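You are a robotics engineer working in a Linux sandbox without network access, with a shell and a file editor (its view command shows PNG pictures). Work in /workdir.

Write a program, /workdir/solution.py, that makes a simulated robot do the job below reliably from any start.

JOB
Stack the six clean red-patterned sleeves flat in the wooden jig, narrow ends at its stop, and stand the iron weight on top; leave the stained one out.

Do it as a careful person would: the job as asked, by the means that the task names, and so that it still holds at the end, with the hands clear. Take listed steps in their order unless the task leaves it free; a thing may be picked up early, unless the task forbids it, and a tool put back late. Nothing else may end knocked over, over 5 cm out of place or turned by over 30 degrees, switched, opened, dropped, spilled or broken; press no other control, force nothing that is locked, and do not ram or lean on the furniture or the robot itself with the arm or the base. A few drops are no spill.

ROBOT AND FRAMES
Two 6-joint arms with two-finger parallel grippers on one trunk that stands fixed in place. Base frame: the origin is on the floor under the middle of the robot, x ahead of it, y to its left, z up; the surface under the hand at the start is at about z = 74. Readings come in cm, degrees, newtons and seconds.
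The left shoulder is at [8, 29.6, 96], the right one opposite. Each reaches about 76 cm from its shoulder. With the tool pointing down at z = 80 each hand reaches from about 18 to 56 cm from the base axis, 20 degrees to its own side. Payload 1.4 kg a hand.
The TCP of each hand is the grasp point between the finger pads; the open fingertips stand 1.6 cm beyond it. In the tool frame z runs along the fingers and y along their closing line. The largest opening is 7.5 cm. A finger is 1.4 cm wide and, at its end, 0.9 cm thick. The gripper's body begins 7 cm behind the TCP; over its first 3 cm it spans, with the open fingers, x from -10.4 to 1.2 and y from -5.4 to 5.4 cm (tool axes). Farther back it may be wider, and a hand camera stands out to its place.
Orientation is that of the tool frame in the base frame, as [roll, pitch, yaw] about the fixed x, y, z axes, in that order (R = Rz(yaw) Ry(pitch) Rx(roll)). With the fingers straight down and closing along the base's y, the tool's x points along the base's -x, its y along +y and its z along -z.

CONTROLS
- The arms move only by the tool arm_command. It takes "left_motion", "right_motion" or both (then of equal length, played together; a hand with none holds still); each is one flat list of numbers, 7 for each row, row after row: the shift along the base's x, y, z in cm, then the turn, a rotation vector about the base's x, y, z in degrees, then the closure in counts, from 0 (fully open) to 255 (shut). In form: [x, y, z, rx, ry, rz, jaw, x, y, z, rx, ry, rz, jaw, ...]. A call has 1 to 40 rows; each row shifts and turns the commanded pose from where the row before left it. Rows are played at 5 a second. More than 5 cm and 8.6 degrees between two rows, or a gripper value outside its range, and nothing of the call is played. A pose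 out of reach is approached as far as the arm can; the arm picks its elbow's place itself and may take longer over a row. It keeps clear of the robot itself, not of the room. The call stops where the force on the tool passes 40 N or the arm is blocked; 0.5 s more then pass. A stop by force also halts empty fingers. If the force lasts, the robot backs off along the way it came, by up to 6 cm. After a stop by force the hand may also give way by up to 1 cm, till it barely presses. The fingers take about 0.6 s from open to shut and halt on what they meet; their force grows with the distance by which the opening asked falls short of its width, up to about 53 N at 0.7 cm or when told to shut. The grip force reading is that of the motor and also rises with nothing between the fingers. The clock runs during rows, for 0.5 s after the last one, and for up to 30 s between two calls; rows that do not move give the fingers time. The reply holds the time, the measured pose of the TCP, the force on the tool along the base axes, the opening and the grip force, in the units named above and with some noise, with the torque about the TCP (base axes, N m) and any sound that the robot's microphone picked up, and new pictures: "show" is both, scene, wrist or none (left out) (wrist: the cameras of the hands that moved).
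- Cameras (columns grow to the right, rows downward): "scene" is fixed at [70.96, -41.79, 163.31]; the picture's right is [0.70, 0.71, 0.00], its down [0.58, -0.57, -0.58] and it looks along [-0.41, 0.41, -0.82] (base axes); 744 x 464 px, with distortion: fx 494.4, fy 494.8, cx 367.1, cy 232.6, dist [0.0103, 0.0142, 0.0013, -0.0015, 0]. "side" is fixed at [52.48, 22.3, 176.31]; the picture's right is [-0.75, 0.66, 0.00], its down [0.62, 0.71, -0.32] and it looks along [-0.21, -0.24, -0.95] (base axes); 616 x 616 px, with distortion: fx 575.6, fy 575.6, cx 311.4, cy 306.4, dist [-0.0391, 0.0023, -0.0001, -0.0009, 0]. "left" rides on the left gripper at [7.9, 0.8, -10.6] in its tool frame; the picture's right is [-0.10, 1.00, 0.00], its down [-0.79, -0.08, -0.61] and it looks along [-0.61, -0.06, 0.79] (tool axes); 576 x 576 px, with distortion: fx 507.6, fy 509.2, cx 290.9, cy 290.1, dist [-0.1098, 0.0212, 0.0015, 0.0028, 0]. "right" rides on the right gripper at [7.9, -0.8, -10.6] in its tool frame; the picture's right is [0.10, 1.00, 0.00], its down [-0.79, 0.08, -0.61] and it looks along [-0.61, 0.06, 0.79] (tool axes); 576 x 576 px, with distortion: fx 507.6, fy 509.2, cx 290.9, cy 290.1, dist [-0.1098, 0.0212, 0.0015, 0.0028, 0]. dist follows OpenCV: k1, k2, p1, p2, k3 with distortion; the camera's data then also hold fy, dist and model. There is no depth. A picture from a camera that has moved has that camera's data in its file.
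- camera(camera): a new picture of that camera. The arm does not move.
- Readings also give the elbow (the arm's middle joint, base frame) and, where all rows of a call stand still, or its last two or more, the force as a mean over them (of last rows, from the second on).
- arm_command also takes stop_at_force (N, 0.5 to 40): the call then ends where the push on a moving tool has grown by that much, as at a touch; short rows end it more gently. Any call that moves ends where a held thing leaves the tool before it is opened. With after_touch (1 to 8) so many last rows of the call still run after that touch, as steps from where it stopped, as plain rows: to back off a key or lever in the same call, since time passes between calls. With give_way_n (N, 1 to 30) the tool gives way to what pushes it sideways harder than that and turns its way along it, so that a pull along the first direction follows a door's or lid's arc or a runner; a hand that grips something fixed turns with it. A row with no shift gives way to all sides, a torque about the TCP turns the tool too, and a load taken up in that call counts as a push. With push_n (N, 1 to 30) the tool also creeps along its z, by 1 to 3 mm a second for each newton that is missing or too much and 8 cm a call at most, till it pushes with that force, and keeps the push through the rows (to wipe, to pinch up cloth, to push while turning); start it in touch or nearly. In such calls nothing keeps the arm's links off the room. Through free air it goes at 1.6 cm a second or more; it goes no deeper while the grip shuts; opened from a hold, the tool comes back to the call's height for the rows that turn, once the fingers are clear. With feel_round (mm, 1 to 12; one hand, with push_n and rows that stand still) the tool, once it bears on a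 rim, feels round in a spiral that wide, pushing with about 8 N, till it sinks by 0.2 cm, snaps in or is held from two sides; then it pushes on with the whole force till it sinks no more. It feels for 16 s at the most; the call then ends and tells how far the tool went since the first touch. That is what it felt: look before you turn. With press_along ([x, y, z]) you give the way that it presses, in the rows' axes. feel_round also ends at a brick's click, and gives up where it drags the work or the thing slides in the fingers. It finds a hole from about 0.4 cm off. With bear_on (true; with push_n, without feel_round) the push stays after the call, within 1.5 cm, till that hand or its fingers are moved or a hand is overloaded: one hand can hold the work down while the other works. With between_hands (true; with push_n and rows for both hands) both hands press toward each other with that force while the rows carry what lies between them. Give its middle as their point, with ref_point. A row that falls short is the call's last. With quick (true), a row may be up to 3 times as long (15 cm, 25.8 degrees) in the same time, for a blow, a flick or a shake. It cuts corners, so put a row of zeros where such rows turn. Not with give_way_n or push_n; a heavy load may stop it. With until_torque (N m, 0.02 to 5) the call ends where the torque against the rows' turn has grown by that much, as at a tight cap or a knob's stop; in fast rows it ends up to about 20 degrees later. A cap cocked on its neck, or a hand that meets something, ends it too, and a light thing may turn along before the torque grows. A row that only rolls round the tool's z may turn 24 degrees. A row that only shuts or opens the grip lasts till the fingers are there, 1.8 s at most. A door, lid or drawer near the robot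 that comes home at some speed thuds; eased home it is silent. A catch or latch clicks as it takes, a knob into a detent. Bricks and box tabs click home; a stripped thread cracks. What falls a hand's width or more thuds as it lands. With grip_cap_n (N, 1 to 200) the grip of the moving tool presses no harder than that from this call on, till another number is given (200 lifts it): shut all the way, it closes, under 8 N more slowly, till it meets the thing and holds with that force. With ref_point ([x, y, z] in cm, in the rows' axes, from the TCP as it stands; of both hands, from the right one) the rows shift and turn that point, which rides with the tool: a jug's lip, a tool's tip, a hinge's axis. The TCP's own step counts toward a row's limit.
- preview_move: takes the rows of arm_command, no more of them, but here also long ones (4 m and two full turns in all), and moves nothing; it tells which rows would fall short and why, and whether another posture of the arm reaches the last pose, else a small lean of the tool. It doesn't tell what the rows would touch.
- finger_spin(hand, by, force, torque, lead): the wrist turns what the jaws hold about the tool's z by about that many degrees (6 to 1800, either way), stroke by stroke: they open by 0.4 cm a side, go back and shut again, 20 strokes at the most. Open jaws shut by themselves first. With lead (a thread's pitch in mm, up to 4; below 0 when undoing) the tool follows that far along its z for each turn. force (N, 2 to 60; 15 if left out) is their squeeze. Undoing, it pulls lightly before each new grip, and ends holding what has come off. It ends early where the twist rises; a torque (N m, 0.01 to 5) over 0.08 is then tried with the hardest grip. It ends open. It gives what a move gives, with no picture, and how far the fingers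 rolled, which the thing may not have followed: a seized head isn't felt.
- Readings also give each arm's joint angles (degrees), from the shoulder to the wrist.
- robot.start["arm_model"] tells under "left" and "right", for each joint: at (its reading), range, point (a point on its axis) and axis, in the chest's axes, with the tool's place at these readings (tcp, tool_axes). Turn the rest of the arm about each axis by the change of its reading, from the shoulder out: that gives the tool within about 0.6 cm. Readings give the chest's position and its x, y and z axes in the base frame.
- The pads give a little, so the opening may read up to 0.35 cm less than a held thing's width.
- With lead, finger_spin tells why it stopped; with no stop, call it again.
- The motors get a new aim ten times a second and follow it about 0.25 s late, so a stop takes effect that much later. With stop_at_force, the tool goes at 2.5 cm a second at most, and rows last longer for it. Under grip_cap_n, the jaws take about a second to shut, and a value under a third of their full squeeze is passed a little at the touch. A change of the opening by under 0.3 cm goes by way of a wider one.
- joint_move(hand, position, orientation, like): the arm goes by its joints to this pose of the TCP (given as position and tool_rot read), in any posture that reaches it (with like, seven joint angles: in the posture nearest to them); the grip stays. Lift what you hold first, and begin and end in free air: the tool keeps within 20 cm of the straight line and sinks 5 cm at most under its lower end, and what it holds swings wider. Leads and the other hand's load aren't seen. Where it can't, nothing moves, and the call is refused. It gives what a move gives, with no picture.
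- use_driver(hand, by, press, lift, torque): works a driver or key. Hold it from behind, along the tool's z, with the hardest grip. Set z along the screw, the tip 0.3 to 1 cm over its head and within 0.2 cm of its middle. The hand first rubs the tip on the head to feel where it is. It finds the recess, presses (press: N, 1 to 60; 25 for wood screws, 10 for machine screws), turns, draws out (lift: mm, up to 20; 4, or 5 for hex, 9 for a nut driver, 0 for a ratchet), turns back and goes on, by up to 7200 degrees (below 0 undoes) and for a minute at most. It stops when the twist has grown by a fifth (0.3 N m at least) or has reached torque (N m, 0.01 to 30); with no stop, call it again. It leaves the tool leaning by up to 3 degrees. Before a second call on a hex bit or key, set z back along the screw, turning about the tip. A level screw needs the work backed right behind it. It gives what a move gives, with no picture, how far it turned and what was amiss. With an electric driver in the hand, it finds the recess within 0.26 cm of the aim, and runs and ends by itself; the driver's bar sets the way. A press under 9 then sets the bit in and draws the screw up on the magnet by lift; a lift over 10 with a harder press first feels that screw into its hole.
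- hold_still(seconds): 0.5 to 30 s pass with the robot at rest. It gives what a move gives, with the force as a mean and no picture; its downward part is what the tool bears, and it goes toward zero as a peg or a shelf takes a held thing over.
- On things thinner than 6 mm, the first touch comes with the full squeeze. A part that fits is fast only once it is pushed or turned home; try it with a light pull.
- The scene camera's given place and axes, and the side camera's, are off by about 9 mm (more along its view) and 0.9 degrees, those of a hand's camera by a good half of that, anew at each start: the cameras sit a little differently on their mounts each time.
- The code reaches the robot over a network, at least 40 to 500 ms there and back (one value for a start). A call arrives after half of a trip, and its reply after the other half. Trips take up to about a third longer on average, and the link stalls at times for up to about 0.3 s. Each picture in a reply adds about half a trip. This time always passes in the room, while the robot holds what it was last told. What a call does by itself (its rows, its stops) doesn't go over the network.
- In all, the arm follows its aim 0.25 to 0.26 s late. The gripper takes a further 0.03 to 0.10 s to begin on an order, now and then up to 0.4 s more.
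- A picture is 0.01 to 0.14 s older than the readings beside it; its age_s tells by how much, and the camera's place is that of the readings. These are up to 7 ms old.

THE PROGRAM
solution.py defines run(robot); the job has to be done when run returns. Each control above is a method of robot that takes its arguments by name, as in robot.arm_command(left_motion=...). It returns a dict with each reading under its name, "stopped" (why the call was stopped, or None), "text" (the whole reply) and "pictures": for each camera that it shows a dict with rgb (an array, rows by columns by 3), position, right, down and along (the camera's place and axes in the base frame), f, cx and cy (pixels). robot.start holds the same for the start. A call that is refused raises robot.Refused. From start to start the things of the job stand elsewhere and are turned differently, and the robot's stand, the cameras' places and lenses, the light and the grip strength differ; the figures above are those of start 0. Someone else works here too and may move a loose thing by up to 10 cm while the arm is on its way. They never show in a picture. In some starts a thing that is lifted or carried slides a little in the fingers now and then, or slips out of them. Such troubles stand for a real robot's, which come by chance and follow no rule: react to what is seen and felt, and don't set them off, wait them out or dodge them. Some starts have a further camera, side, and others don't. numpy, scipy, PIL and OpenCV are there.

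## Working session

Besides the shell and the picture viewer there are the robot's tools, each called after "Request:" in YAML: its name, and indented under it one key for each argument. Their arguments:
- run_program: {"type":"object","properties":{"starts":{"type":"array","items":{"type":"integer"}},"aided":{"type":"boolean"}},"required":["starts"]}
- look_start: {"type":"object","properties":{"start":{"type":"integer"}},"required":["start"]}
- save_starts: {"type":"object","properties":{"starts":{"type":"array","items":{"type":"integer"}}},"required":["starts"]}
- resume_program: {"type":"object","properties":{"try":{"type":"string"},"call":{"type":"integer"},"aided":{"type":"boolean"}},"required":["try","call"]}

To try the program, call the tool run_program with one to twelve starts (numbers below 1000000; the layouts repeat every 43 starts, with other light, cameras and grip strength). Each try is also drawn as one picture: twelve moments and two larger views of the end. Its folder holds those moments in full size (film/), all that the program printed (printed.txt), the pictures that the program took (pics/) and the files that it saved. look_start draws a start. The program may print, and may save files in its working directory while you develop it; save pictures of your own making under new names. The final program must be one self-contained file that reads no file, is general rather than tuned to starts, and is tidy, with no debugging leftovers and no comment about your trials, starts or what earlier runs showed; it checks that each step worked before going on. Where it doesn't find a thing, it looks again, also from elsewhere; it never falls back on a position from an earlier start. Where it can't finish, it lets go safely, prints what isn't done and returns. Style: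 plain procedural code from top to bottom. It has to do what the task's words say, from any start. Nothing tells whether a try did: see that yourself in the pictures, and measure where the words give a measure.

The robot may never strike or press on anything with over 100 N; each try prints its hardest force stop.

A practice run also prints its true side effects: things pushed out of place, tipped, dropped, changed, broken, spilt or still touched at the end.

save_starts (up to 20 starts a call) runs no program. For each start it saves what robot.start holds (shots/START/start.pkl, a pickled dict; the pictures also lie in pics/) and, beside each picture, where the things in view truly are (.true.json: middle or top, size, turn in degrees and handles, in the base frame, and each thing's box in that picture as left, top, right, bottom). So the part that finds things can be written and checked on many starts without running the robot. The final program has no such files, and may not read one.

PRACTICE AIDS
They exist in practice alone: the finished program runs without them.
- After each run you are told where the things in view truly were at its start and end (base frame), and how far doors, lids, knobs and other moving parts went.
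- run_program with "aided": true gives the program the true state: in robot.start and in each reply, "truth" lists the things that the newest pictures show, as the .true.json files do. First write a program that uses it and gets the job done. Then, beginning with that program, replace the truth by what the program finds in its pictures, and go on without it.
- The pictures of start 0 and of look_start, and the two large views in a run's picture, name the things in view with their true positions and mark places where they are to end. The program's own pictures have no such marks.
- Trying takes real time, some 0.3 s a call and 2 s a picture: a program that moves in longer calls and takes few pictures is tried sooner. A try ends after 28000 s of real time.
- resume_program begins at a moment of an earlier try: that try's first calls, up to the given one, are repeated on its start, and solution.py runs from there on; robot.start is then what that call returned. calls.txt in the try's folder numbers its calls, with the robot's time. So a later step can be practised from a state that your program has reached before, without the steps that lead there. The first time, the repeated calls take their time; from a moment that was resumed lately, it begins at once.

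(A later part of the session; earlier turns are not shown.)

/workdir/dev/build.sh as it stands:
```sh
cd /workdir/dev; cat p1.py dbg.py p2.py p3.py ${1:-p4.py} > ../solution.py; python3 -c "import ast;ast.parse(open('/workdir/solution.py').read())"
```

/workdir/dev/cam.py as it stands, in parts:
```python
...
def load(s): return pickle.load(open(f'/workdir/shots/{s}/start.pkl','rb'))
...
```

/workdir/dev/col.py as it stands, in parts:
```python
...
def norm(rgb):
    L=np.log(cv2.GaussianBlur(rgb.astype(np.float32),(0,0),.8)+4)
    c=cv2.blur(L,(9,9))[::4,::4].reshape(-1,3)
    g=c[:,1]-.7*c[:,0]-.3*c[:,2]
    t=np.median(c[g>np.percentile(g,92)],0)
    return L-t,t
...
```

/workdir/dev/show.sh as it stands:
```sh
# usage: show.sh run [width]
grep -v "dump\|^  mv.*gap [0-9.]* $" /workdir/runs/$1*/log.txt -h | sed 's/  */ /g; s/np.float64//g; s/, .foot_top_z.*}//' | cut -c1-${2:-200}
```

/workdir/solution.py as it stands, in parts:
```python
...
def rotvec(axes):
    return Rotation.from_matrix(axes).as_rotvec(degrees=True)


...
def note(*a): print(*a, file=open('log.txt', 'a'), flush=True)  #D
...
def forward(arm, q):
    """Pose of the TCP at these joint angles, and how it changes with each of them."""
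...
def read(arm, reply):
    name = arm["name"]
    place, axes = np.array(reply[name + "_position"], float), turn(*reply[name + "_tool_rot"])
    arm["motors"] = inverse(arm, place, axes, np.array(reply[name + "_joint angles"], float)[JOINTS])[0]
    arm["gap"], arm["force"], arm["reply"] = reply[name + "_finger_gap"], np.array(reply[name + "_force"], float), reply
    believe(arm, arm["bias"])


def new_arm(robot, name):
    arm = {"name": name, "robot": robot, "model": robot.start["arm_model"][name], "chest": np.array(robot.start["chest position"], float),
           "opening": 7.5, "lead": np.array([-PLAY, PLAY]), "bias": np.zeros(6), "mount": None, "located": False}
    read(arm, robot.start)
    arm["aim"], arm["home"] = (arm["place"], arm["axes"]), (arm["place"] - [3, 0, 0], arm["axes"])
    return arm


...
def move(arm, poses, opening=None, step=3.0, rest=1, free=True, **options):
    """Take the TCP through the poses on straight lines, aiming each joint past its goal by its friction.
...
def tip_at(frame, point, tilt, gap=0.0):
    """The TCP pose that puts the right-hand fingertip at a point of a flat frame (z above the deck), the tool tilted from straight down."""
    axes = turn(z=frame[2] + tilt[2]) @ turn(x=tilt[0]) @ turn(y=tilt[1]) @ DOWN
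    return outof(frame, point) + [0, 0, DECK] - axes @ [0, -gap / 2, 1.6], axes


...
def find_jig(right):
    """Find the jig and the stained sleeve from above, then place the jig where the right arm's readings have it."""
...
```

View /workdir/runs/054_start15/film.png

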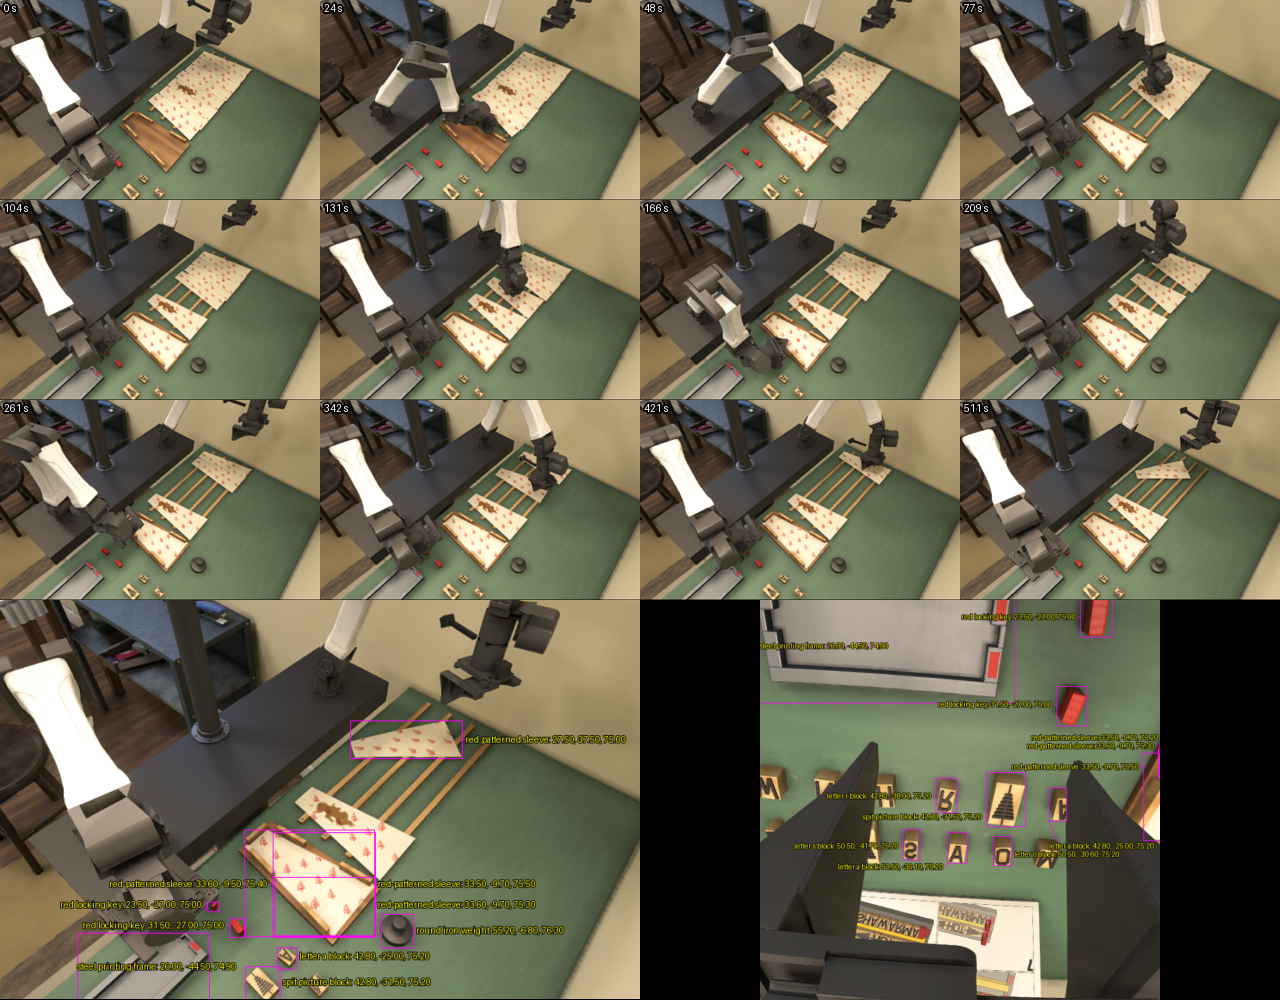

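```bash
cd /workdir; sh dev/show.sh 054_start15 190 | grep -v -E "slid|HELD before| cam " | sed -n '/SLEEVE 5/,$p'; ls runs/054_start15/*.jpg | tail -14
```

```text
SLEEVE 5
 sleeve 5 [ 0.09 51.8 -0.29] [-0. -0.05 0.01 0.02 0. 0.01] 215 [1.03 0.99] blot 0.0
 drag [-0.67 -7.15 0.29] [11.27 -1.5 0. ] (0, -8, (0.7908547172870422))
 touch [ 2.33 -2.39 -1.39] -1.072165379807987
 touch [ 3.1 -2.75 -1.41] -1.572165379807987
 touch [ 3.64 -2.1 -1.39] -2.072165379807987
 short [-0.62 1.25 -0. ] [-10.5 2.9 12. ]
 short [-0.53 0.31 -0. ] [2.2 2.1 7.4]
 short [-0.92 -1.36 -0. ] [4.2 8. 5.7]
 short [-0.94 -0.49 -0. ] [3.9 3.3 4.8]
 sleeve 5 [ 1.41 41.71 12.85] [ 0. 0.13 -0.07 -0.16 -0.12 -0.08] 243 [1. 1.] blot 0.0
 drag [ -1.67 -3.77 -12.85] [17.03 -1.52 0. ] (0, -8, (-12.353296590634658))
 touch [-0.1 -4.81 -0.81] -1.072165379807987
 touch [-0.04 -4.81 -0.76] -1.572165379807987
 short [-0.34 -0.51 -0. ] [ 1.1 6. 15.2]
 short [-0.92 -1.75 -0. ] [5.8 8.1 7.4]
 short [-1.29 -2.92 -0. ] [ 9.3 14.7 13.1]
 short [-0.61 -1.25 -0. ] [ 8.1 11.4 10.3]
 sleeve 5 [ 1.4 39.99 12.81] [ 0.01 -0.04 0.06 0.06 0.12 0.02] 377 [1. 0.99] blot 0.0
 drag [ -1.48 -2.94 -12.81] [17.03 -1.52 0. ] (0, -8, (-13.010099246359145))
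 touch [-0.56 -0.06 -0.5 ] -1.072165379807987
 short [-0.13 -0.94 -0. ] [ 2.5 4.3 12.9]
 short [ 0.6 -0.88 -0. ] [ 2.7 4.3 11.9]
 short [-2.24 1.63 -0. ] [-3.9 1.2 2.9]
 short [ 0.1 -0.7 -0. ] [ 3.2 -2.3 3.1]
 sleeve 5 [-1.33 38.55 9.81] [ 0.02 0.12 0.04 -0.05 0.12 -0.02] 352 [0.99 0.97] blot 0.0
 drag [-0.01 -2.87 -9.81] [19.11 -1.5 0. ] (0, -8, (-12.781954924662363))
 touch [-0.13 -0.05 -0.51] -1.072165379807987
 short [ 0.14 -0.25 -0. ] [ 0. 3.7 10.8]
 short [-2.59 1.34 -0. ] [-5.3 0.8 2.3]
 short [-0.83 -0.76 -0. ] [7.4 0.8 0. ]
 short [-0.52 0.4 -0. ] [-3.7 2.4 3.7]
 sleeve 5 [-1.69 37.61 6.36] [ 0.02 0.14 0.05 -0.07 0.18 -0.03] 342 [1. 0.93] blot 0.0
 drag [-0.2 -7.13 -6.36] [12.36 -1.49 0. ] (0, -8, (-19.453787659509832))
 touch [-0.55 -0.01 -0.36] -1.072165379807987
 short [ 0.11 -1.27 -0. ] [ 0.7 3.6 16.9]
 short [-1.59 2.22 -0. ] [-3.3 2.6 1.5]
 short [-1. -0.88 -0. ] [ 6.9 -0.5 3.9]
 short [ 0.75 0.79 -0. ] [-1.2 2.3 1.7]
 sleeve 5 [-2.81 32.15 4.26] [ 0.03 -0.1 0.02 0.12 0.16 0.04] 286 [0.99 0.89] blot 0.0
 drag [ 0.45 -1.69 -4.26] [13.48 -1.49 0. ] (0, -8, (-23.711447374229778))
 touch [ 0.3 0.7 -0.37] -1.072165379807987
 short [-0.15 -1.21 -0. ] [-4.4 5.6 14.7]
 short [-0.12 -0.41 -0. ] [-4.7 6.1 14.7]
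 sleeve 5 [-2.11 30.98 2.61] [ 0.11 0.3 0.09 0.01 0.53 -0.04] 261 [0.98 1.01] blot 0.0
 sleeve 5 [-1.98 32.86 1.91] [-0.01 0.15 -0.06 -0.13 -0.2 -0.11] 323 [0.98 1. ] blot 0.0
 touch [ 0.09 0.48 -0.9 ] -1.4
 shut 15.86 [16.08 -1.97 1.61] 0.17
 faults [0. 0.61 0.17 0.06] [11 14 14 16] [-0.5 -0.5 -0.5 -0.6 -0.6 -0.6 -0.6 -0.6 -0.7]
SLEEVE 6
 sleeve 6 [ 0. 58.28 0.56] [-0.03 -0.07 0.08 0.25 0.02 0.09] 248 [1.01 1. ] blot 0.0
 drag [-0.77 -9.16 -0.56] [11.33 -1.5 0. ] (0, -8, (-0.056531933249493904))
 touch [ 5.39 -3.37 -0.52] -1.072165379807987
 short [-3.59 3.33 -0. ] [-1.4 1.3 9.1]
 short [-3.3 0.62 -0. ] [ 6.6 -1.7 1.4]
 short [-2.96 -1.2 -0. ] [10.5 1. -1.8]
 short [ 3.28 -0.11 -0. ] [ 6. -0.3 0. ]
 sleeve 6 [ 2.08 47.64 11.4 ] [-0.01 0.03 0.07 0.11 0.11 0.08] 267 [0.72 0.02] blot 3.125
 sleeve 6 [-1.2 36.85 49.01] [ 0.01 0.46 -0. 0.02 0.02 0. ] 453 [1. 0.69] blot 0.0
 drag [ -1.45 2.91 -49.01] [22.55 -5.58 0. ] (0, -8, (-48.514065812931534))
 touch [-0.76 -4.27 -1.61] -1.072165379807987
 touch [-0.36 -5.31 -1.74] -1.572165379807987
 touch [-0.72 -6.53 -1.73] -2.072165379807987
 short [-0.51 -0.59 -0. ] [-8.2 11.6 11.6]
 short [-0.9 -1.32 -0. ] [4.7 8.3 7.5]
 short [-2.13 -2.7 -0. ] [13.6 12.9 7.5]
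 short [-1.88 1.06 -0. ] [ 8. 13.3 2.2]
 sleeve 6 [-4.35 38.12 -2.24] [-0.3 0.04 -0.12 0.02 -0.03 -0.15] 210 [0.67 0.02] blot 16.4375
 sleeve 6 [-0.9 36.89 30.53] [-0.35 0.49 -0.3 0.24 -0.2 0.25] 425 [0.87 0.12] blot 0.875
 sleeve 6 [-1.06 36.5 49.78] [-0.3 0.61 -0.43 0.12 -0.37 -0.21] 541 [1.01 0.88] blot 0.0
 drag [ -1.58 3.02 -49.78] [22.52 -5.75 0. ] (0, -8, (-49.27989546432944))
 touch [-4.41 -3.68 -0.68] -1.072165379807987
 short [ 1.01 2.07 -0. ] [ 4.3 4.8 12.6]
 short [ 1.58 1.92 -0. ] [0.4 0.9 3.3]
 short [ 0.67 -2.26 -0. ] [6.5 1.2 2.7]
 short [ 0.84 -1.33 -0. ] [-1. 5. 1.6]
 sleeve 6 [-5.34 39.16 -4.79] [ 0. -0. -0. -0.01 -0. -0.01] 192 [0.9 0.02] blot 3.8125
 sleeve 6 [ -7.68 35.77 -28. ] [-0.01 -0.15 -0.03 0.14 -0.1 -0.02] 241 [0.79 0. ] blot 6.5625
 sleeve 6 [-0.96 20.36 12. ] [-0. -0.19 0.01 0.23 -0.01 -0.01] 364 [0.83 0. ] blot 12.875
runs/054_start15/v27_sleeve5.jpg
runs/054_start15/v28_check.jpg
runs/054_start15/v29_sleeve6.jpg
runs/054_start15/v30_sleeve6.jpg
runs/054_start15/v31_sleeve6.jpg
runs/054_start15/v32_nolook.jpg
runs/054_start15/v33_sleeve6.jpg
runs/054_start15/v34_nolook.jpg
runs/054_start15/v35_sleeve6.jpg
runs/054_start15/v36_nolook.jpg
runs/054_start15/v37_sleeve6.jpg
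runs/054_start15/v38_sleeve6.jpg
runs/054_start15/v39_sleeve6.jpg
runs/054_start15/v40_sleeve6.jpg
```

```bash
cd /workdir; grep -v dump runs/054_start15/log.txt | sed 's/  */ /g; s/np.float64//g' | sed -n '/SLEEVE 4/,/SLEEVE 6/p' | grep -v -E "mv r|slid" | cut -c1-170 | head -90; head -c 600 runs/054_start15/calls.txt
```

```text
SLEEVE 4
 mv l t 174.4 err [-0.07 0.1 -0.09] [-0.11 -0.07 0.32] F [ 4.3 2.2 -0.1] gap 7.45 
 cam [ 0. 0. -0.] [ 0.78 0.11 0.09 0.62 -0.11 0.65] 165 1.02
 sleeve 4 [ 0.26 45.17 0.15] [ 0.06 -0.05 -0.13 -0.61 0.01 -0.26] 211 [1. 1.01] blot 0.0
 drag [-0.72 -7.32 -0.15] [11.08 -1.5 0. ] (0, -8, (0.3490745313232251))
 mv l t 176.2 err [-0.77 0.06 0.26] [ 0.2 1.42 -1.96] F [-0.4 0.8 2.2] gap 0.0 
 mv l t 177.4 err [-0.28 -0.01 0.05] [ 0.1 0.45 -0.08] F [-0.9 0. 2.4] gap 0.0 
 mv l t 178.9 err [-0.22 -0.01 0.61] [ 0.09 0.55 -0.18] F [-2.8 0.4 13.1] gap 0.0 
 touch [-0.24 -0.01 -0.46] -1.072165379807987
 mv l t 180.1 err [0.19 1.2 1.17] [ 2.93 0.5 -0.38] F [ 1.5 4.4 21.6] gap 0.0 
 short [-0.19 -1.2 -0. ] [ 1.5 4.4 21.6]
 mv l t 182.2 err [1.07 2.31 1.25] [ 5.95 -1.59 -0.24] F [ 1.6 7.2 21.4] gap 0.0 
 short [-0.94 -1.47 -0. ] [ 1.6 7.2 21.4]
 mv l t 184.1 err [2.07 3. 1.32] [ 5.95 -3.34 -0.54] F [ 2.1 6.6 18.2] gap 0.0 
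 short [-1.28 -1.12 -0. ] [ 2.1 6.6 18.2]
 mv l t 185.5 err [2.94 3.53 1.37] [ 6.5 -4.01 -0.42] F [ 3.4 3.5 10.7] gap 0.0 
 short [-1.26 -0.87 -0. ] [ 3.4 3.5 10.7]
 mv l t 186.9 err [2.76 2.65 0.85] [ 4.11 -3.93 0.09] F [-1.2 -1.8 -2.7] gap 0.0 
 mv l t 188.8 err [1.64 2.66 0.98] [ 2.97 -2.95 -1.23] F [ 5.3 -0.8 0.3] gap 7.48 
 cam [ 0. 0. -0.] [-0.27 0.03 -0.2 0.17 -0.57 -0.1 ] 139 0.95
 sleeve 4 [ 0.34 38.3 6.72] [ 0.03 0.09 -0.03 -0.28 0.07 -0.11] 215 [1. 1.01] blot 0.0
 drag [-1.51 -7.68 -6.72] [10.91 -1.49 0. ] (0, -8, (-19.131747423472458))
 mv l t 190.6 err [1.66 2.75 1.18] [ 3.46 -1.84 -1.12] F [-3. 1. 0.] gap 0.0 
 mv l t 191.8 err [1.24 2.73 0.73] [ 3.21 -2.27 -0.43] F [0.8 2.4 3.2] gap 0.0 
 mv l t 193.1 err [1.24 2.72 0.56] [ 3.23 -2.16 -0.34] F [-2.2 1.5 1.2] gap 0.0 
 mv l t 194.3 err [1.2 2.65 0.56] [ 3.16 -2.04 -0.25] F [-0.6 0.5 1.2] gap 0.0 
 mv l t 195.4 err [0.41 0.18 0.5 ] [ 0.74 -0.42 -0.29] F [0.4 2.2 2.7] gap 0.0 
 mv l t 197.0 err [-0.18 0.05 0.62] [0.19 0.4 0.11] F [ 0.3 1. 10.7] gap 0.0 
 touch [-0.18 0.08 -0.45] -1.072165379807987
 mv l t 198.2 err [0.16 1.51 1.2 ] [ 3.9 -0.5 0.17] F [ 2.7 2.8 18.1] gap 0.0 
 short [-0.16 -1.51 -0. ] [ 2.7 2.8 18.1]
 mv l t 200.3 err [1.45 0.3 1.26] [ 0.63 -2.74 -0.21] F [-4.1 5.5 10.8] gap 0.0 
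 short [-1.34 0.76 -0. ] [-4.1 5.5 10.8]
 mv l t 201.5 err [2.23 2.27 1.33] [ 2.02 -4.52 0.92] F [ 5.2 2.4 12.8] gap 0.0 
 short [-1.19 -1.74 -0. ] [ 5.2 2.4 12.8]
 mv l t 203.1 err [1.64 3.14 1.15] [ 1.71 -3.35 1.27] F [1.3 0.8 5.6] gap 0.0 
 short [ 0.23 -1.4 -0. ] [1.3 0.8 5.6]
 mv l t 204.5 err [3.72 1.93 1.51] [-0.51 -6.16 1.31] F [-1.1 -1.5 -3.5] gap 0.0 
 mv l t 206.3 err [3.11 1.82 1.65] [-0.87 -4.56 1.17] F [ 0.4 1.5 -3.2] gap 7.5 
 cam [ 0. 0. -0.] [-0.64 -0.17 -0.01 -0.09 -0.15 0.19] 145 0.8
 cam [-0.6 -0.3 -0. ] [-0.04 -0.02 0.01 0.07 -0.1 0.27] 148 0.81
 cam [-0.5 -0.5 -0. ] [-0.13 0.23 -0. -0. -0.09 0.2 ] 148 0.81
 sleeve 4 [ 1.72 33.94 -2.08] [ 0.04 -0.17 0.04 0.2 0.22 0.08] 247 [0.93 0.5 ] blot 0.0
 mv l t 208.8 err [3.19 1.99 1.63] [-0.82 -4.96 1.67] F [-0.4 1.9 -3.6] gap 7.5 
 cam [ 0. 0. -0.] [-0.1 -0.26 -0.15 0.07 -0.09 0.1 ] 178 0.84
 cam [ 0. 0. -0.] [-0.1 -0.33 -0.15 0.14 -0.08 0.13] 178 0.84
 cam [ 0. 0. -0.] [-0.1 -0.4 -0.15 0.22 -0.07 0.15] 178 0.84
 sleeve 4 [-1.04 34.29 -1.98] [ 0.05 -0.11 0.09 0.17 0.24 0.1 ] 274 [0.98 1.02] blot 0.0
 drag [ 0.31 -3.78 1.98] [11.98 -1.5 0. ] (0, -8, (-16.70939096614197))
 mv l t 211.5 err [1.09 2.47 0.91] [ 1.03 -0.52 0.82] F [0.8 0.7 2. ] gap 0.0 
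 mv l t 212.7 err [1.74 2.21 0.96] [ 0.36 -2.39 1.33] F [0.8 1.1 2.5] gap 0.0 
 mv l t 213.8 err [-0.04 0.27 0.26] [ 0.23 -0.74 -0.39] F [0.1 1.1 2.8] gap 0.0 
 mv l t 215.2 err [-0.56 0.3 0.75] [0.46 0.56 0.17] F [ 1.1 1.4 10.3] gap 0.0 
 touch [-0.58 0.29 -0.32] -1.072165379807987
 mv l t 216.6 err [0.83 1.23 1.29] [ 3.93 -2.03 -0.13] F [-5.6 5.8 12.5] gap 0.0 
 short [-0.83 -1.23 -0. ] [-5.6 5.8 12.5]
 mv l t 218.2 err [1.2 1.9 1.31] [ 4.79 -3.82 0.23] F [ 5.2 2.8 16. ] gap 0.0 
 short [-0.63 -1.04 -0. ] [ 5.2 2.8 16. ]
 mv l t 219.6 err [1.54 0.75 1.34] [ 2.23 -3.78 0.33] F [-3.1 6. 9.9] gap 0.0 
 short [-0.52 0.84 -0. ] [-3.1 6. 9.9]
 mv l t 220.8 err [1.82 0.33 1.29] [-0.06 -4.05 1.36] F [ 2.5 -1.9 12.5] gap 0.0 
 short [-0.44 0.67 -0. ] [ 2.5 -1.9 12.5]
 mv l t 222.3 err [ 1.88 -0.38 1.17] [-1.15 -4.19 -0.09] F [-1.2 -0.5 -3.6] gap 0.0 
 mv l t 224.1 err [0.94 1.24 0.89] [ 0.44 -1.81 -0.49] F [ 3.5 -3.2 -0.2] gap 7.52 
 cam [ 0. 0. -0.] [ 0.1 0.18 0.09 0.16 -0.31 -0.38] 179 1.0
 sleeve 4 [-0.81 30.32 -1.76] [ 0.11 -0.08 0.14 0.25 0.66 0.1 ] 212 [1. 1.01] blot 0.0
 mv l t 227.5 err [ 7.13 -1.57 -0.25] [ 0.47 -4.18 0.34] F [-6.6 -2.7 -4. ] gap 7.52 
 cam [ 0. 0. -0.] [ 1.03 -0.07 0.55 -1.36 0.04 0. ] 166 0.97
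 sleeve 4 [-0.77 30.83 -2.6 ] [-0.01 -0.01 -0.06 -0.13 -0.22 -0.12] 194 [0.98 1.01] blot 0.0
 touch [ 0.28 -0.05 -0.94] -1.4
 shut 15.38 [15.63 -2.13 1.43] 0.14
 cam [ 0. 0. -0.] [ 0.05 -0.01 0.03 0.03 0.17 0.15] 78 0.89
 cam [-0.3 0. -0. ] [-0.12 0.47 -0.67 1.97 0.71 0.98] 81 0.77
 cam [ 2. -0.5 4. ] [-1.75 0.45 0.06 -0. 0.38 -3.66] 75 0.91
 cam [ 0. 0. -0.] [-0.65 -0.71 -0.46 -0.32 0.94 0.9 ] 364 0.93
 faults [0. 0.16 0.19 0.06] [12 15 13 16] [-0.2 -0.3 -0.3 -0.3 -0.4 -0.4 -0.4 -0.5 -0.4]
SLEEVE 5
 mv l t 264.9 err [ 4.35 -1.15 -0.41] [ 0.33 -2.22 0.14] F [ 5. 0.8 -0.9] gap 7.52 
 cam [ 0. 0. -0.] [ 0.84 -0.21 -0.13 -0.64 -0.85 -0.01] 189 1.03
 sleeve 5 [ 0.09 51.8 -0.29] [-0. -0.05 0.01 0.02 0. 0.01] 215 [1.03 0.99] blot 0.0
 drag [-0.67 -7.15 0.29] [11.27 -1.5 0. ] (0, -8, (0.7908547172870422))
 mv l t 266.9 err [ 2.56 -2.33 -0.57] [-2. 1.55 0.41] F [0. 1.9 1.7] gap 0.02 
 mv l t 268.3 err [ 2.56 -2.3 -0.42] [0.12 0.41 0.17] F [ 0.4 -1.6 2. ] gap 0.02 
 mv l t 269.6 err [ 2.92 -3.02 -0.18] [-1.62 -0.61 0.33] F [ 3.5 0.3 -2.8] gap 0.02 
 mv l t 270.8 err [ 2.78 -2.26 -0.14] [-0.36 -0.4 0.31] F [ 2.8 -0.4 -1.8] gap 0.02 
 mv l t 272.0 err [ 3.03 -2.77 -0.14] [-1.72 -0.92 0.41] F [ 3.7 -0.4 -1.3] gap 0.02 
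 mv l t 273.9 err [ 2.3 -2.41 -0.31] [-0.17 0.31 0.23] F [-0.2 -1.7 3.1] gap 0.02 
 touch [ 2.33 -2.39 -1.39] -1.072165379807987
 mv l t 275.5 err [ 3.02 -2.75 0.15] [-1.72 -1.43 0.21] F [ 4.6 -0.4 0. ] gap 0.02 
 touch [ 3.1 -2.75 -1.41] -1.572165379807987
1 3.4 s arm_command
2 5.9 s arm_command
3 8.4 s arm_command
4 10.6 s arm_command
5 13.2 s arm_command
6 14.6 s arm_command
7 15.9 s arm_command
8 17.1 s arm_command
9 18.3 s arm_command
10 19.8 s arm_command
11 22.0 s arm_command
12 23.6 s arm_command
13 25.7 s arm_command
14 26.9 s arm_command
15 28.2 s arm_command
16 30.8 s arm_command
17 32.0 s arm_command
18 33.3 s arm_command
19 35.5 s arm_command
20 37.8 s arm_command
21 40.6 s arm_command
22 43.1 s arm_command
23 44.6 s arm_command
24 45.8 s arm_command
25 47.2 s arm_command
26 48.4 s arm_command
27 49.9 s arm_command
28 52.3 s arm_comm
```

```bash
cd /workdir; grep -v dump runs/054_start15/log.txt | sed 's/  */ /g; s/np.float64//g' | sed -n '1,/SLEEVE 4/p' | grep -v -E "mv r|slid| cam " | cut -c1-170 | head -90; python3 - <<'E'
import pickle,glob,numpy as np
np.set_printoptions(precision=2,suppress=True,linewidth=200)
for f in sorted(glob.glob('runs/054_start15/d*.pkl')):
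    a,j=pickle.load(open(f,'rb'))
    if a['name']=='left': print(f[-7:], a['motors'], a['lead'][0], a['lead'][1], 'aim-place', a['aim'][0]-a['place'])
E
```

```text
 mv l t 8.4 err [ 0.17 -0.28 -0.26] [-0.4 0.2 1.2] F [-4.7 -3.4 -3.1] gap 7.5 
SLEEVE 0
 sleeve 0 [-0.24 16.54 -0.93] [ 0.01 0.01 0.02 -0.09 0.09 0.03] 121 [0.98 0.99] blot 0.0
 touch [-0.36 -0.34 -0.92] -1.4
 shut 15.43 [15.06 -2.39 1.12] 0.14
 faults [1. 0.12 0.03 0.14] [16 13 15 16] [0. 0.1 0.1 0.1 0.2 0.1 0.3 0.3 0.3]
SLEEVE 1
 sleeve 1 [ 0.59 23.86 -0.36] [ 0.01 0.05 0.01 -0.26 0.05 -0.15] 118 [0.99 0.99] blot 0.0
 touch [-0.08 0.03 -0.74] -1.4
 shut 14.84 [14.76 -2.18 1.53] 0.15
 faults [1. 0.22 0.15 0.17] [14 15 14 16] [0.1 0.1 0.1 0. 0.1 0. 0.1 0. 0.1]
SLEEVE 2
 mv l t 74.0 err [-0.44 0.23 -0.51] [ 0.65 1.05 -0.1 ] F [0. 0.9 3.6] gap 7.5 
 sleeve 2 [ 0.11 30.11 -1.25] [-0. -0.05 -0.03 0.03 -0.07 0.03] 146 [1.02 1.01] blot 6.9375
 drag [-0.58 -7.22 1.25] [11.28 -1.5 0. ] (0, -8, (-28.776145143152934))
 mv l t 76.0 err [-0.79 0.43 0.06] [0.51 2.28 0.74] F [-4.5 1.7 -0.1] gap 0.0 
 mv l t 77.2 err [-0.2 0.19 -0.34] [ 0.55 1.34 -0.1 ] F [1.9 0.1 1.4] gap 0.0 
 mv l t 78.7 err [-0.25 0.16 0.81] [0.53 0.89 0.13] F [ 1. 0.3 13.4] gap 0.0 
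 touch [-0.28 0.16 -0.26] -1.072165379807987
 mv l t 79.9 err [0.09 1.15 1.21] [ 2.9 -0.28 0.11] F [-1.2 3.4 15.9] gap 0.0 
 short [-0.09 -1.15 -0. ] [-1.2 3.4 15.9]
 mv l t 81.9 err [1.02 0.42 1.25] [ 0.81 -1.84 -0.02] F [-3.9 6.4 12.2] gap 0.0 
 short [-0.96 0.39 -0. ] [-3.9 6.4 12.2]
 mv l t 83.6 err [ 1.3 -0.34 1.28] [-0.84 -2.44 -0.04] F [-1.9 6.3 10.5] gap 0.0 
 short [-0.57 0.88 -0. ] [-1.9 6.3 10.5]
 mv l t 84.8 err [ 1.58 -0.91 1.29] [-1.66 -3.58 0.02] F [ 3. -0.5 14.1] gap 0.0 
 short [-0.45 0.83 -0. ] [ 3. -0.5 14.1]
 mv l t 86.2 err [ 0.88 -0.65 0.24] [-1.89 -1.88 0.06] F [-0.7 -0.6 -3. ] gap 0.0 
 mv l t 88.1 err [ 0.05 -0.36 0.14] [-0.69 -0.54 0.28] F [ 3.2 -4.1 -0.4] gap 7.5 
 sleeve 2 [-0.11 23.57 -1.94] [ 0.09 0.25 -0.01 -0.51 0.35 -0.18] 273 [1. 1.] blot 8.25
 drag [-0.49 -7.59 1.94] [11.51 -1.5 0. ] (0, -8, (-38.68684470821314))
 mv l t 90.2 err [ 0.18 -0.15 0.14] [-0.07 0.04 0.08] F [-2.9 4. -0.4] gap 0.01 
 mv l t 91.5 err [-0.02 0.03 0.07] [ 0.06 0.06 -0.4 ] F [-0.4 -0.3 2.3] gap 0.01 
 mv l t 92.9 err [-0.05 0.12 0.9 ] [ 0.13 0.14 -0. ] F [ 0.7 0.4 11.8] gap 0.01 
 touch [-0.05 0.12 -0.17] -1.072165379807987
 mv l t 94.1 err [0.58 0.32 1.21] [ 0.76 -1.37 -0.19] F [-4.1 6.3 10.7] gap 0.01 
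 short [-0.58 -0.32 -0. ] [-4.1 6.3 10.7]
 mv l t 95.8 err [ 1.28 -0.45 1.28] [-1.24 -2.27 -0.14] F [-2.1 5.4 8.4] gap 0.01 
 short [-0.87 0.67 -0. ] [-2.1 5.4 8.4]
 mv l t 97.2 err [ 1.48 -0.19 1.29] [-0.38 -2.88 -0.07] F [-2. 6.6 7.9] gap 0.01 
 short [-0.46 -0.06 -0. ] [-2. 6.6 7.9]
 mv l t 98.4 err [ 0.68 -0.45 0.18] [-1.21 -1.5 -0.01] F [-0.5 -0.5 -2.7] gap 0.01 
 mv l t 100.3 err [-0.28 0.39 -0.22] [-0.02 -0.04 0.02] F [ 2.6 -5.2 -0.8] gap 7.5 
 sleeve 2 [-0.5 16.13 0.31] [ 0.02 -0.07 -0.02 0.1 0.02 0.04] 294 [0.96 1.01] blot 10.125
 mv l t 104.1 err [0.11 0.18 0.4 ] [ 0.67 -1.46 0.38] F [-4.7 -3. -3.7] gap 7.5 
SLEEVE 3
 mv l t 107.6 err [ 0.71 -0.05 0.07] [-0.25 -1.47 -0.04] F [-1. 1.7 3.5] gap 7.5 
 sleeve 3 [-0.2 36.68 0.59] [ 0.07 -0.07 -0.12 -0.71 0.11 -0.27] 172 [0.99 1. ] blot 0.0
 drag [-0.65 -6.17 -0.59] [11.49 -1.5 0. ] (0, -8, (-16.131698873035887))
 mv l t 109.4 err [-0.59 0.23 0.25] [ 0.34 1.61 -0.26] F [0.5 1.1 1.9] gap 0.01 
 mv l t 110.6 err [-0.16 -0.15 0.22] [ 0.03 0.36 -0.16] F [0.6 1.6 3.7] gap 0.01 
 mv l t 112.1 err [-0.09 0.05 0.74] [-0.03 0.57 0.23] F [-1.9 -1.9 13.5] gap 0.01 
 touch [-0.1 0.05 -0.34] -1.072165379807987
 mv l t 113.3 err [0.1 0.92 1.17] [2. 0.26 0.11] F [-2.8 3.7 20.2] gap 0.01 
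 short [-0.1 -0.92 -0. ] [-2.8 3.7 20.2]
 mv l t 115.0 err [0.93 0.91 1.21] [ 2.25 -1.09 0.02] F [-3.9 5.5 15.7] gap 0.01 
 short [-0.86 -0.27 -0. ] [-3.9 5.5 15.7]
 mv l t 116.6 err [1.37 1.32 1.2 ] [ 3.23 -2.59 -0.14] F [ 1.4 6.3 18.8] gap 0.01 
 short [-0.7 -0.49 -0. ] [ 1.4 6.3 18.8]
 mv l t 118.0 err [1.83 1.43 1.23] [ 3.94 -3.1 -0. ] F [ 4.1 5.2 20.3] gap 0.01 
 short [-0.67 -0.26 -0. ] [ 4.1 5.2 20.3]
 mv l t 119.5 err [ 0.7 -0.17 0.01] [-0.2 -1.21 0.39] F [-0.7 -0.5 -3.3] gap 0.01 
 mv l t 121.3 err [-0.1 0.15 0.06] [-0.06 0.29 0.29] F [ 4.3 -2.4 -0.4] gap 7.49 
 sleeve 3 [-0.33 31.59 0.96] [ 0.07 0.24 0.01 -0.37 0.29 -0.13] 137 [0.96 0.99] blot 0.0
 drag [-0.46 -1.08 -0.96] [11.54 -1.5 0. ] (0, -8, (-21.84953980410023))
 mv l t 123.1 err [ 0.02 -0.05 0.17] [0.32 0.53 0.47] F [-3.7 2.3 0.5] gap 0.0 
 mv l t 124.4 err [ 0.16 -0.04 -0.15] [-0.1 -0.07 0.25] F [-0.5 -0.3 2.7] gap 0.0 
 mv l t 125.8 err [-0.02 -0.12 0.88] [ 0.08 0.19 -0.24] F [-0.4 -0.8 13.2] gap 0.0 
 touch [-0.03 -0.12 -0.19] -1.072165379807987
 mv l t 127.0 err [0.43 1. 1.2 ] [ 2.86 -1.01 0.04] F [ 0.3 4.2 18.3] gap 0.0 
 short [-0.43 -1. -0. ] [ 0.3 4.2 18.3]
 mv l t 128.3 err [0.66 1.34 1.2 ] [ 3.29 -1.38 -0.09] F [ 0.7 5.7 16.9] gap 0.0 
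 short [-0.36 -0.64 -0. ] [ 0.7 5.7 16.9]
 mv l t 129.5 err [0.84 1.38 1.2 ] [ 3.35 -1.61 -0.17] F [ 0.7 4.8 16.2] gap 0.0 
 short [-0.28 -0.23 -0. ] [ 0.7 4.8 16.2]
 mv l t 130.8 err [0.94 1.17 1.21] [ 3.21 -1.77 -0.28] F [ 0.3 5.7 17.6] gap 0.0 
 short [-0.18 0.14 -0. ] [ 0.3 5.7 17.6]
 mv l t 132.0 err [ 0.82 -0.42 0.05] [-0.02 -1.25 -0.34] F [-1.6 -0.7 -3.7] gap 0.0 
 mv l t 133.9 err [-0.08 -0.08 0.15] [ 0.09 0.43 -0.1 ] F [ 3.5 -2.2 -0.8] gap 7.45 
 sleeve 3 [-0.75 30.54 0.46] [ 0.05 0.11 0.03 -0.15 0.27 -0.05] 128 [0.98 0.99] blot 0.0
 mv l t 137.1 err [0.5 0.37 0.32] [ 1.66 -1.85 0.36] F [-3.7 -1.4 -2.2] gap 7.45 
 sleeve 3 [-0.55 30.51 0.23] [-0. -0.01 -0.01 -0.41 -0.05 -0.27] 77 [0.97 1. ] blot 0.0
 touch [ 0.01 0.08 -1. ] -1.4
 shut 15.46 [15.71 -2.33 1.35] 0.1
 faults [0. 0.16 0.18 0.02] [11 15 13 16] [-0.4 -0.4 -0.4 -0.5 -0.5 -0.5 -0.6 -0.5 -0.6]
SLEEVE 4
d09.pkl [ 19.75   0.96 132.14  48.11  90.25   2.16] [-0.3  -1.45 -1.27 -0.47 -0.89 -0.54] [0.28 1.45 0.49 0.8  0.65 0.61] aim-place [-0.14  0.09 -0.35]
d10.pkl [ 34.78   3.54 126.55  47.14  90.67   3.48] [-0.57 -1.48 -1.17 -1.14 -0.66 -0.84] [0.38 0.46 1.04 0.81 0.75 0.49] aim-place [-0.57  0.27  0.39]
d11.pkl [ 44.71  12.63 116.4   49.29  90.49   3.31] [-0.42 -0.86 -1.94 -1.11 -0.66 -0.4 ] [ 0.41  0.66 -0.27  1.45  0.75  0.57] aim-place [-0.32 -1.01  1.01]
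d12.pkl [  4.36  -3.09 132.55  47.35  89.6  -10.72] [-0.41 -0.86 -1.87 -0.21 -0.66 -0.38] [0.48 0.66 0.09 1.91 0.75 0.68] aim-place [ 0.64 -0.86  0.22]
d13.pkl [ 21.46  -3.91 134.47  47.76  90.5    3.36] [-0.13 -0.69 -1.85 -1.06 -0.54 -0.3 ] [0.25 0.99 0.23 1.26 0.78 0.53] aim-place [-0.61 -0.3   0.34]
d14.pkl [ 23.49  -2.94 133.45  47.72  90.46   5.19] [-0.22 -0.88 -1.75 -0.92 -0.44 -0.45] [0.23 0.58 0.76 0.72 0.79 0.42] aim-place [-0.55 -0.94  0.13]
d18.pkl [-10.62  -2.45 133.6   46.54  90.68 -25.2 ] [-0.16 -0.88 -1.78 -0.72 -0.34 -0.43] [0.56 0.58 0.58 0.76 0.81 0.5 ] aim-place [ 0.95 -1.38  0.15]
d19.pkl [  1.52  -7.63 135.52  46.88  93.66 -15.07] [-0.16 -0.84 -1.81 -1.09 -0.48 -0.42] [0.56 0.77 0.42 0.69 0.79 0.56] aim-place [-2.41 -3.82 -0.85]
d20.pkl [ 17.48  -3.74 129.29  48.16  91.28   0.78] [ 3.11 -0.69 -1.27 -1.58 -3.48  3.5 ] [ 4.07  1.6   2.11  0.01 -1.27  5.05] aim-place [-4.01 -5.8  -0.66]
d21.pkl [ 16.39  -5.92 119.44  59.98  91.4   -0.01] [ 3.11 -0.69 -1.27 -1.58 -3.48  3.5 ] [ 4.07  1.6   2.11  0.01 -1.27  5.05] aim-place [-3.67 -5.83 -0.58]
d22.pkl [ 19.47  -4.43 132.06  49.07  91.62   0.38] [10.36  1.48 -0.47 -2.23 -4.82 10.06] [11.48  4.44  3.54 -0.93 -1.72 11.98] aim-place [-4.01 -4.93 -1.35]
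d26.pkl [-20.96   8.16 122.32  45.2   89.82 -35.98] [10.36  1.48 -0.47 -2.23 -4.82 10.06] [11.48  4.44  3.54 -0.93 -1.72 11.98] aim-place [-3.27 -4.75 -1.22]
d27.pkl [-10.7   -1.06 132.52  44.66  91.56 -25.88] [10.36  1.48 -0.47 -2.23 -4.82 10.06] [11.48  4.44  3.54 -0.93 -1.72 11.98] aim-place [-4.72 -4.62 -1.07]
d28.pkl [  6.13  -2.58 133.    47.09  91.02  -8.96] [ 9.5   0.01  0.7  -2.14 -4.83  9.17] [10.92  3.63  5.27 -0.42 -1.72 11.47] aim-place [-4.53 -4.93 -1.4 ]
d29.pkl [ -0.67  -4.58 135.46  45.85  90.81 -16.44] [ 8.73 -1.58  1.   -1.61 -4.85  8.43] [10.45  1.    6.55  0.62 -3.25 11.08] aim-place [-4.46 -3.14 -1.55]
d30.pkl [  1.99  -6.37 137.08  46.43  90.76 -13.39] [10.19 -1.83  0.99 -2.18 -4.89  9.69] [12.03  0.84  6.49  0.49 -3.46 12.57] aim-place [-4.57 -3.35 -1.36]
d31.pkl [ 16.65  -5.43 135.68  48.65  92.66  -2.05] [10.54  1.07 -0.11 -2.5  -6.13 10.06] [12.7   2.45  4.31 -0.71 -4.45 13.34] aim-place [-4.02 -3.25 -1.48]
d32.pkl [ 17.51  -7.05 135.99  48.57  92.51  -1.99] [ 9.    2.03  1.38 -2.63 -5.75  7.99] [11.6   3.97  4.1  -1.24 -4.37 11.64] aim-place [-4.29 -3.47 -1.8 ]
d36.pkl [-34.23  18.   111.91  47.11  86.49 -49.63] [ 9.    2.03  1.38 -2.63 -5.75  7.99] [11.6   3.97  4.1  -1.24 -4.37 11.64] aim-place [-4.39 -4.   -1.26]
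d37.pkl [-21.22   4.21 127.37  45.8   87.3  -36.67] [ 9.    2.03  1.38 -2.63 -5.75  7.99] [11.6   3.97  4.1  -1.24 -4.37 11.64] aim-place [-4.81 -3.87 -1.46]
d38.pkl [-20.8    1.4  117.6   56.11  87.02 -36.25] [ 9.    2.03  1.38 -2.63 -5.75  7.99] [11.6   3.97  4.1  -1.24 -4.37 11.64] aim-place [-4.51 -3.63 -0.89]
d39.pkl [  1.51 -13.38 143.02  47.38  89.97 -14.17] [11.9  -0.73  3.05 -1.74 -5.47  7.99] [14.22  1.88  6.34  0.09 -3.62 11.64] aim-place [-4.94 -4.08 -1.95]
d40.pkl [  5.1  -19.3  133.66  61.8   90.7  -12.27] [11.69 -1.94  5.64 -1.68 -5.44  9.09] [13.71  1.34  8.36  0.42 -3.48 13.12] aim-place [-4.38 -4.47 -1.9 ]
d41.pkl [  3.42 -20.82 125.68  73.07  91.24 -10.68] [12.69 -2.99  5.81 -1.2  -5.5   9.09] [14.42  0.95  8.39  1.34 -3.78 13.12] aim-place [-4.28 -4.28 -1.71]
d42.pkl [ 18.43 -10.84 146.64  39.86  86.92 -15.63] [12.69 -2.99  5.81 -1.2  -5.5   9.09] [14.42  0.95  8.39  1.34 -3.78 13.12] aim-place [-7.25 -0.21  0.88]
d43.pkl [ 19.59 -14.64 137.09  52.15  87.29 -14.15] [12.69 -2.99  5.81 -1.2  -5.5   9.09] [14.42  0.95  8.39  1.34 -3.78 13.12] aim-place [-6.16 -0.27  1.31]
d44.pkl [ 20.14 -15.95 125.76  65.28  87.27 -13.51] [12.69 -2.99  5.81 -1.2  -5.5   9.09] [14.42  0.95  8.39  1.34 -3.78 13.12] aim-place [-6.22 -0.48  1.55]
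```

```bash
cd /workdir; cp solution.py dev/sol_054.py; cat > dev/t_anchor.py <<'E'


def run(robot):
    right, left = new_arm(robot, "right"), new_arm(robot, "left")
    job = find_jig(right)
    jig = job["jig"]
    tilt = (0, -8, 0)
    def lag(tag):
        p, a = forward(right, right["motors"])[:2]
        note(tag, 'lag', right["aim"][0] - p, rotvec(right["aim"][1] @ a.T), 'F', right["force"], right["reply"]["stopped"])
    for d in (1.5, 2.2, 2.9, 3.6, 4.5, 5.5):
        move(right, [tip_at(jig, (22, -10, 6), tilt)], 0)
        move(right, [tip_at(jig, (22, -9, 1.0), tilt)], 0, free=False)
        lag('free')
        move(right, [tip_at(jig, (22, -7.8 + d, 1.0), tilt)], 0, step=1, free=False)
        lag('push %.1f' % d)
        note(right["reply"]["text"])
        for _ in range(2):
            read(right, robot.arm_command(right_motion=[0, 0, 0, 0, 0, 0, 255]))
            lag('  still')
        note(right["reply"]["text"])
        move(right, [tip_at(jig, (22, -10, 1.0), tilt)], 0, step=1, free=False)
        lag('back')
        right["aim"] = forward(right, right["motors"])[:2] if np.linalg.norm(right["aim"][0] - forward(right, right["motors"])[0]) > 1.6 else right["aim"]
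E
sh dev/build.sh t_anchor.py
```

```text
(no output)
```

Request:
run_program:
  starts: [15]
  aided: true

```text
start 15: the program ran to its end; ended at 56 s after 38 calls; force stops 0; side effects: none; picture: runs/055_start15/film.png
truly, at the start (base frame, cm): red-patterned sleeve middle [33.4, 49.2, 75.0]; red-patterned sleeve middle [33.7, 41.9, 75.0]; red-patterned sleeve middle [34.0, 35.1, 75.0]; red-patterned sleeve middle [33.4, 27.9, 75.0]; red-patterned sleeve middle [34.0, 13.9, 75.0]; red-patterned sleeve middle [33.4, 6.8, 75.0]; round iron weight middle [55.2, -6.8, 76.3], turned -95.0 degrees; steel printing frame middle [26.0, -44.5, 74.9], turned -90.0 degrees; red locking key middle [31.5, -27.0, 75.0], turned -98.0 degrees; letter r block middle [42.8, -38.0, 75.2], turned -96.0 degrees; red locking key middle [23.5, -27.0, 75.0], turned -83.0 degrees; spit picture block middle [42.8, -31.5, 75.2], turned -2.0 degrees; letter a block middle [42.8, -25.0, 75.2], turned -87.0 degrees; letter a block middle [50.5, -36.1, 75.2], turned 88.0 degrees; stained red-patterned sleeve middle [33.7, 21.1, 75.0]; letter s block middle [50.5, -41.7, 75.2], turned -93.0 degrees
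truly, at the end (base frame, cm): red-patterned sleeve middle [33.4, 49.2, 75.0]; red-patterned sleeve middle [33.7, 41.9, 75.0]; red-patterned sleeve middle [34.0, 35.1, 75.0]; red-patterned sleeve middle [33.4, 27.9, 75.0]; red-patterned sleeve middle [34.0, 13.9, 75.0]; red-patterned sleeve middle [33.4, 6.8, 75.0]; round iron weight middle [55.2, -6.8, 76.3], turned -95.0 degrees; letter a block middle [42.8, -25.0, 75.2], turned -87.0 degrees; red locking key middle [31.5, -27.0, 75.0], turned -98.0 degrees; spit picture block middle [42.8, -31.5, 75.2], turned -2.0 degrees; letter m block middle [50.5, -25.0, 75.2], turned -94.0 degrees; letter o block middle [50.5, -30.6, 75.2], turned -85.0 degrees; letter r block middle [42.8, -38.0, 75.2], turned -96.0 degrees; red locking key middle [23.5, -27.0, 75.0], turned -83.0 degrees; letter a block middle [50.5, -36.1, 75.2], turned 88.0 degrees; letter s block middle [50.5, -41.7, 75.2], turned -93.0 degrees
```

```bash
cd /workdir; grep -v -E "dump|  mv| cam |^(left|chest)|joint|elbow|torque|grip_force|finger_gap" runs/055_start15/log.txt | cut -c1-220
```

```text
free lag [-0.19 -0.12 -0.64] [-0.82  0.26 -0.44] F [ 1.1 -0.3  2.1] None
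push 1.5 lag [ 0.02  0.17 -0.35] [-0.44  0.75  0.03] F [-6.7 -3.7  1.3] None
t: 12.6
right_position: [40.21, -16.74, 78.57]
right_tool_rot: [175.6, 4.0, -179.0]
right_force: [-6.7, -3.7, 1.3]
  still lag [ 0.01  0.14 -0.32] [-0.34  0.65  0.14] F [-7.  -2.9  1.5] None
  still lag [ 0.01  0.14 -0.32] [-0.34  0.65  0.04] F [-6.6 -3.1  0.4] None
t: 14.3
right_position: [40.22, -16.71, 78.54]
right_tool_rot: [175.7, 3.9, -179.0]
right_force: [-6.6, -3.1, 0.4]
right_mean force: [-6.67, -3.34, 0.9]
back lag [ 0.23 -0.02  0.73] [ 1.17 -1.46  0.38] F [ 7.2  2.6 -2.6] None
free lag [-0.29  0.13 -0.49] [-0.66  0.03 -0.11] F [ 1.8 -0.5  0.9] None
push 2.2 lag [ 0.08  0.28 -0.37] [-0.98  0.42 -0.5 ] F [-6.6 -3.1  1.4] None
t: 20.4
right_position: [40.03, -16.7, 78.26]
right_tool_rot: [176.1, 3.8, -178.1]
right_force: [-6.6, -3.1, 1.4]
  still lag [ 0.08  0.27 -0.37] [-0.68  0.43 -0.38] F [-6.2 -4.   1.5] None
  still lag [ 0.08  0.27 -0.37] [-0.68  0.43 -0.38] F [-7.7 -4.   1.9] None
t: 22.1
right_position: [40.03, -16.69, 78.26]
right_tool_rot: [176.4, 3.8, -178.2]
right_force: [-7.7, -4.0, 1.9]
right_mean force: [-6.49, -3.6, 1.04]
back lag [0.09 0.03 0.62] [ 1.04 -1.55  0.26] F [ 7.3  2.4 -1.9] None
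free lag [-0.12  0.45 -0.92] [-0.27  0.25 -0.08] F [ 0.6 -0.9  0.9] None
push 2.9 lag [ 0.09  0.89 -0.51] [0.61 0.36 0.1 ] F [-6.  -5.2  1.2] None
t: 28.1
right_position: [40.05, -16.57, 78.41]
right_tool_rot: [177.6, 3.6, -178.8]
right_force: [-6.0, -5.2, 1.2]
  still lag [ 0.09  0.86 -0.5 ] [0.91 0.37 0.02] F [-6.  -4.3  0.9] None
  still lag [ 0.09  0.86 -0.5 ] [1.01 0.37 0.02] F [-7.6 -5.7  1.7] None
t: 29.7
right_position: [40.05, -16.54, 78.4]
right_tool_rot: [178.0, 3.6, -178.7]
right_force: [-7.6, -5.7, 1.7]
right_mean force: [-6.34, -5.19, 1.55]
back lag [0.14 0.07 0.6 ] [ 1.15 -1.52  0.53] F [ 6.8  1.8 -2.4] None
free lag [-0.22 -0.07 -0.55] [-0.63  0.15 -0.26] F [ 1.9 -0.7  1.3] None
push 3.6 lag [ 0.19  1.4  -0.22] [1.71 0.09 0.01] F [-7.2 -7.4  0.5] None
t: 35.9
right_position: [39.74, -16.47, 78.01]
right_tool_rot: [178.8, 2.9, -178.7]
right_force: [-7.2, -7.4, 0.5]
  still lag [ 0.19  1.4  -0.22] [1.81 0.09 0.02] F [-6.7 -5.6  0.7] None
  still lag [ 0.19  1.4  -0.22] [1.81 0.09 0.02] F [-6.6 -6.8  1.1] None
t: 37.5
right_position: [39.74, -16.47, 78.01]
right_tool_rot: [178.9, 2.9, -178.7]
right_force: [-6.6, -6.8, 1.1]
right_mean force: [-6.63, -5.9, 1.31]
back lag [0.31 0.01 0.68] [ 1.1  -1.31  0.47] F [ 6.6  1.8 -2.2] None
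free lag [-0.3   0.1  -0.75] [-0.18  0.23 -0.27] F [ 0.  -0.4  1.5] None
push 4.5 lag [ 0.21  2.27 -0.31] [ 3.53 -0.24 -0.06] F [-6.6 -8.2  1.8] None
t: 44.2
right_position: [39.94, -16.36, 78.31]
right_tool_rot: [-179.5, 2.5, -178.5]
right_force: [-6.6, -8.2, 1.8]
  still lag [ 0.2   2.27 -0.32] [ 3.53 -0.14  0.05] F [-5.1 -7.5  2.9] None
  still lag [ 0.2   2.27 -0.32] [ 3.53 -0.14  0.05] F [-4.7 -7.   2.4] None
t: 45.8
right_position: [39.95, -16.36, 78.32]
right_tool_rot: [-179.5, 2.6, -178.6]
right_force: [-4.7, -7.0, 2.4]
right_mean force: [-5.11, -7.55, 2.27]
back lag [0.32 0.1  0.58] [ 1.08 -1.46  0.32] F [ 6.6  2.7 -1.4] None
free lag [-0.26  0.03 -0.69] [-0.73 -0.07 -0.47] F [ 0.8 -1.   1.8] None
push 5.5 lag [ 0.41  3.11 -0.24] [ 4.81 -0.73  0.02] F [-6.7 -9.8  1.4] None
t: 52.6
right_position: [39.81, -16.26, 78.32]
right_tool_rot: [-178.1, 1.8, -178.6]
right_force: [-6.7, -9.8, 1.4]
  still lag [ 0.41  3.11 -0.24] [ 4.91 -0.73  0.13] F [-6.3 -9.7  1.6] None
  still lag [ 0.41  3.11 -0.24] [ 4.91 -0.73  0.13] F [-7.  -8.5  1.4] None
t: 54.2
right_position: [39.81, -16.26, 78.32]
right_tool_rot: [-178.0, 1.8, -178.7]
right_force: [-7.0, -8.5, 1.4]
right_mean force: [-6.53, -9.78, 1.4]
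back lag [0.09 0.05 0.77] [ 1.16 -1.52  0.62] F [ 6.4  2.3 -2.7] None
```

```bash
cd /workdir; sed -i 's/for d in (1.5, 2.2, 2.9, 3.6, 4.5, 5.5)/for d in (5.8, 6.1, 6.4, 6.8, 7.4, 8.2, 9.5)/' dev/t_anchor.py; sh dev/build.sh t_anchor.py
```

```text
(no output)
```

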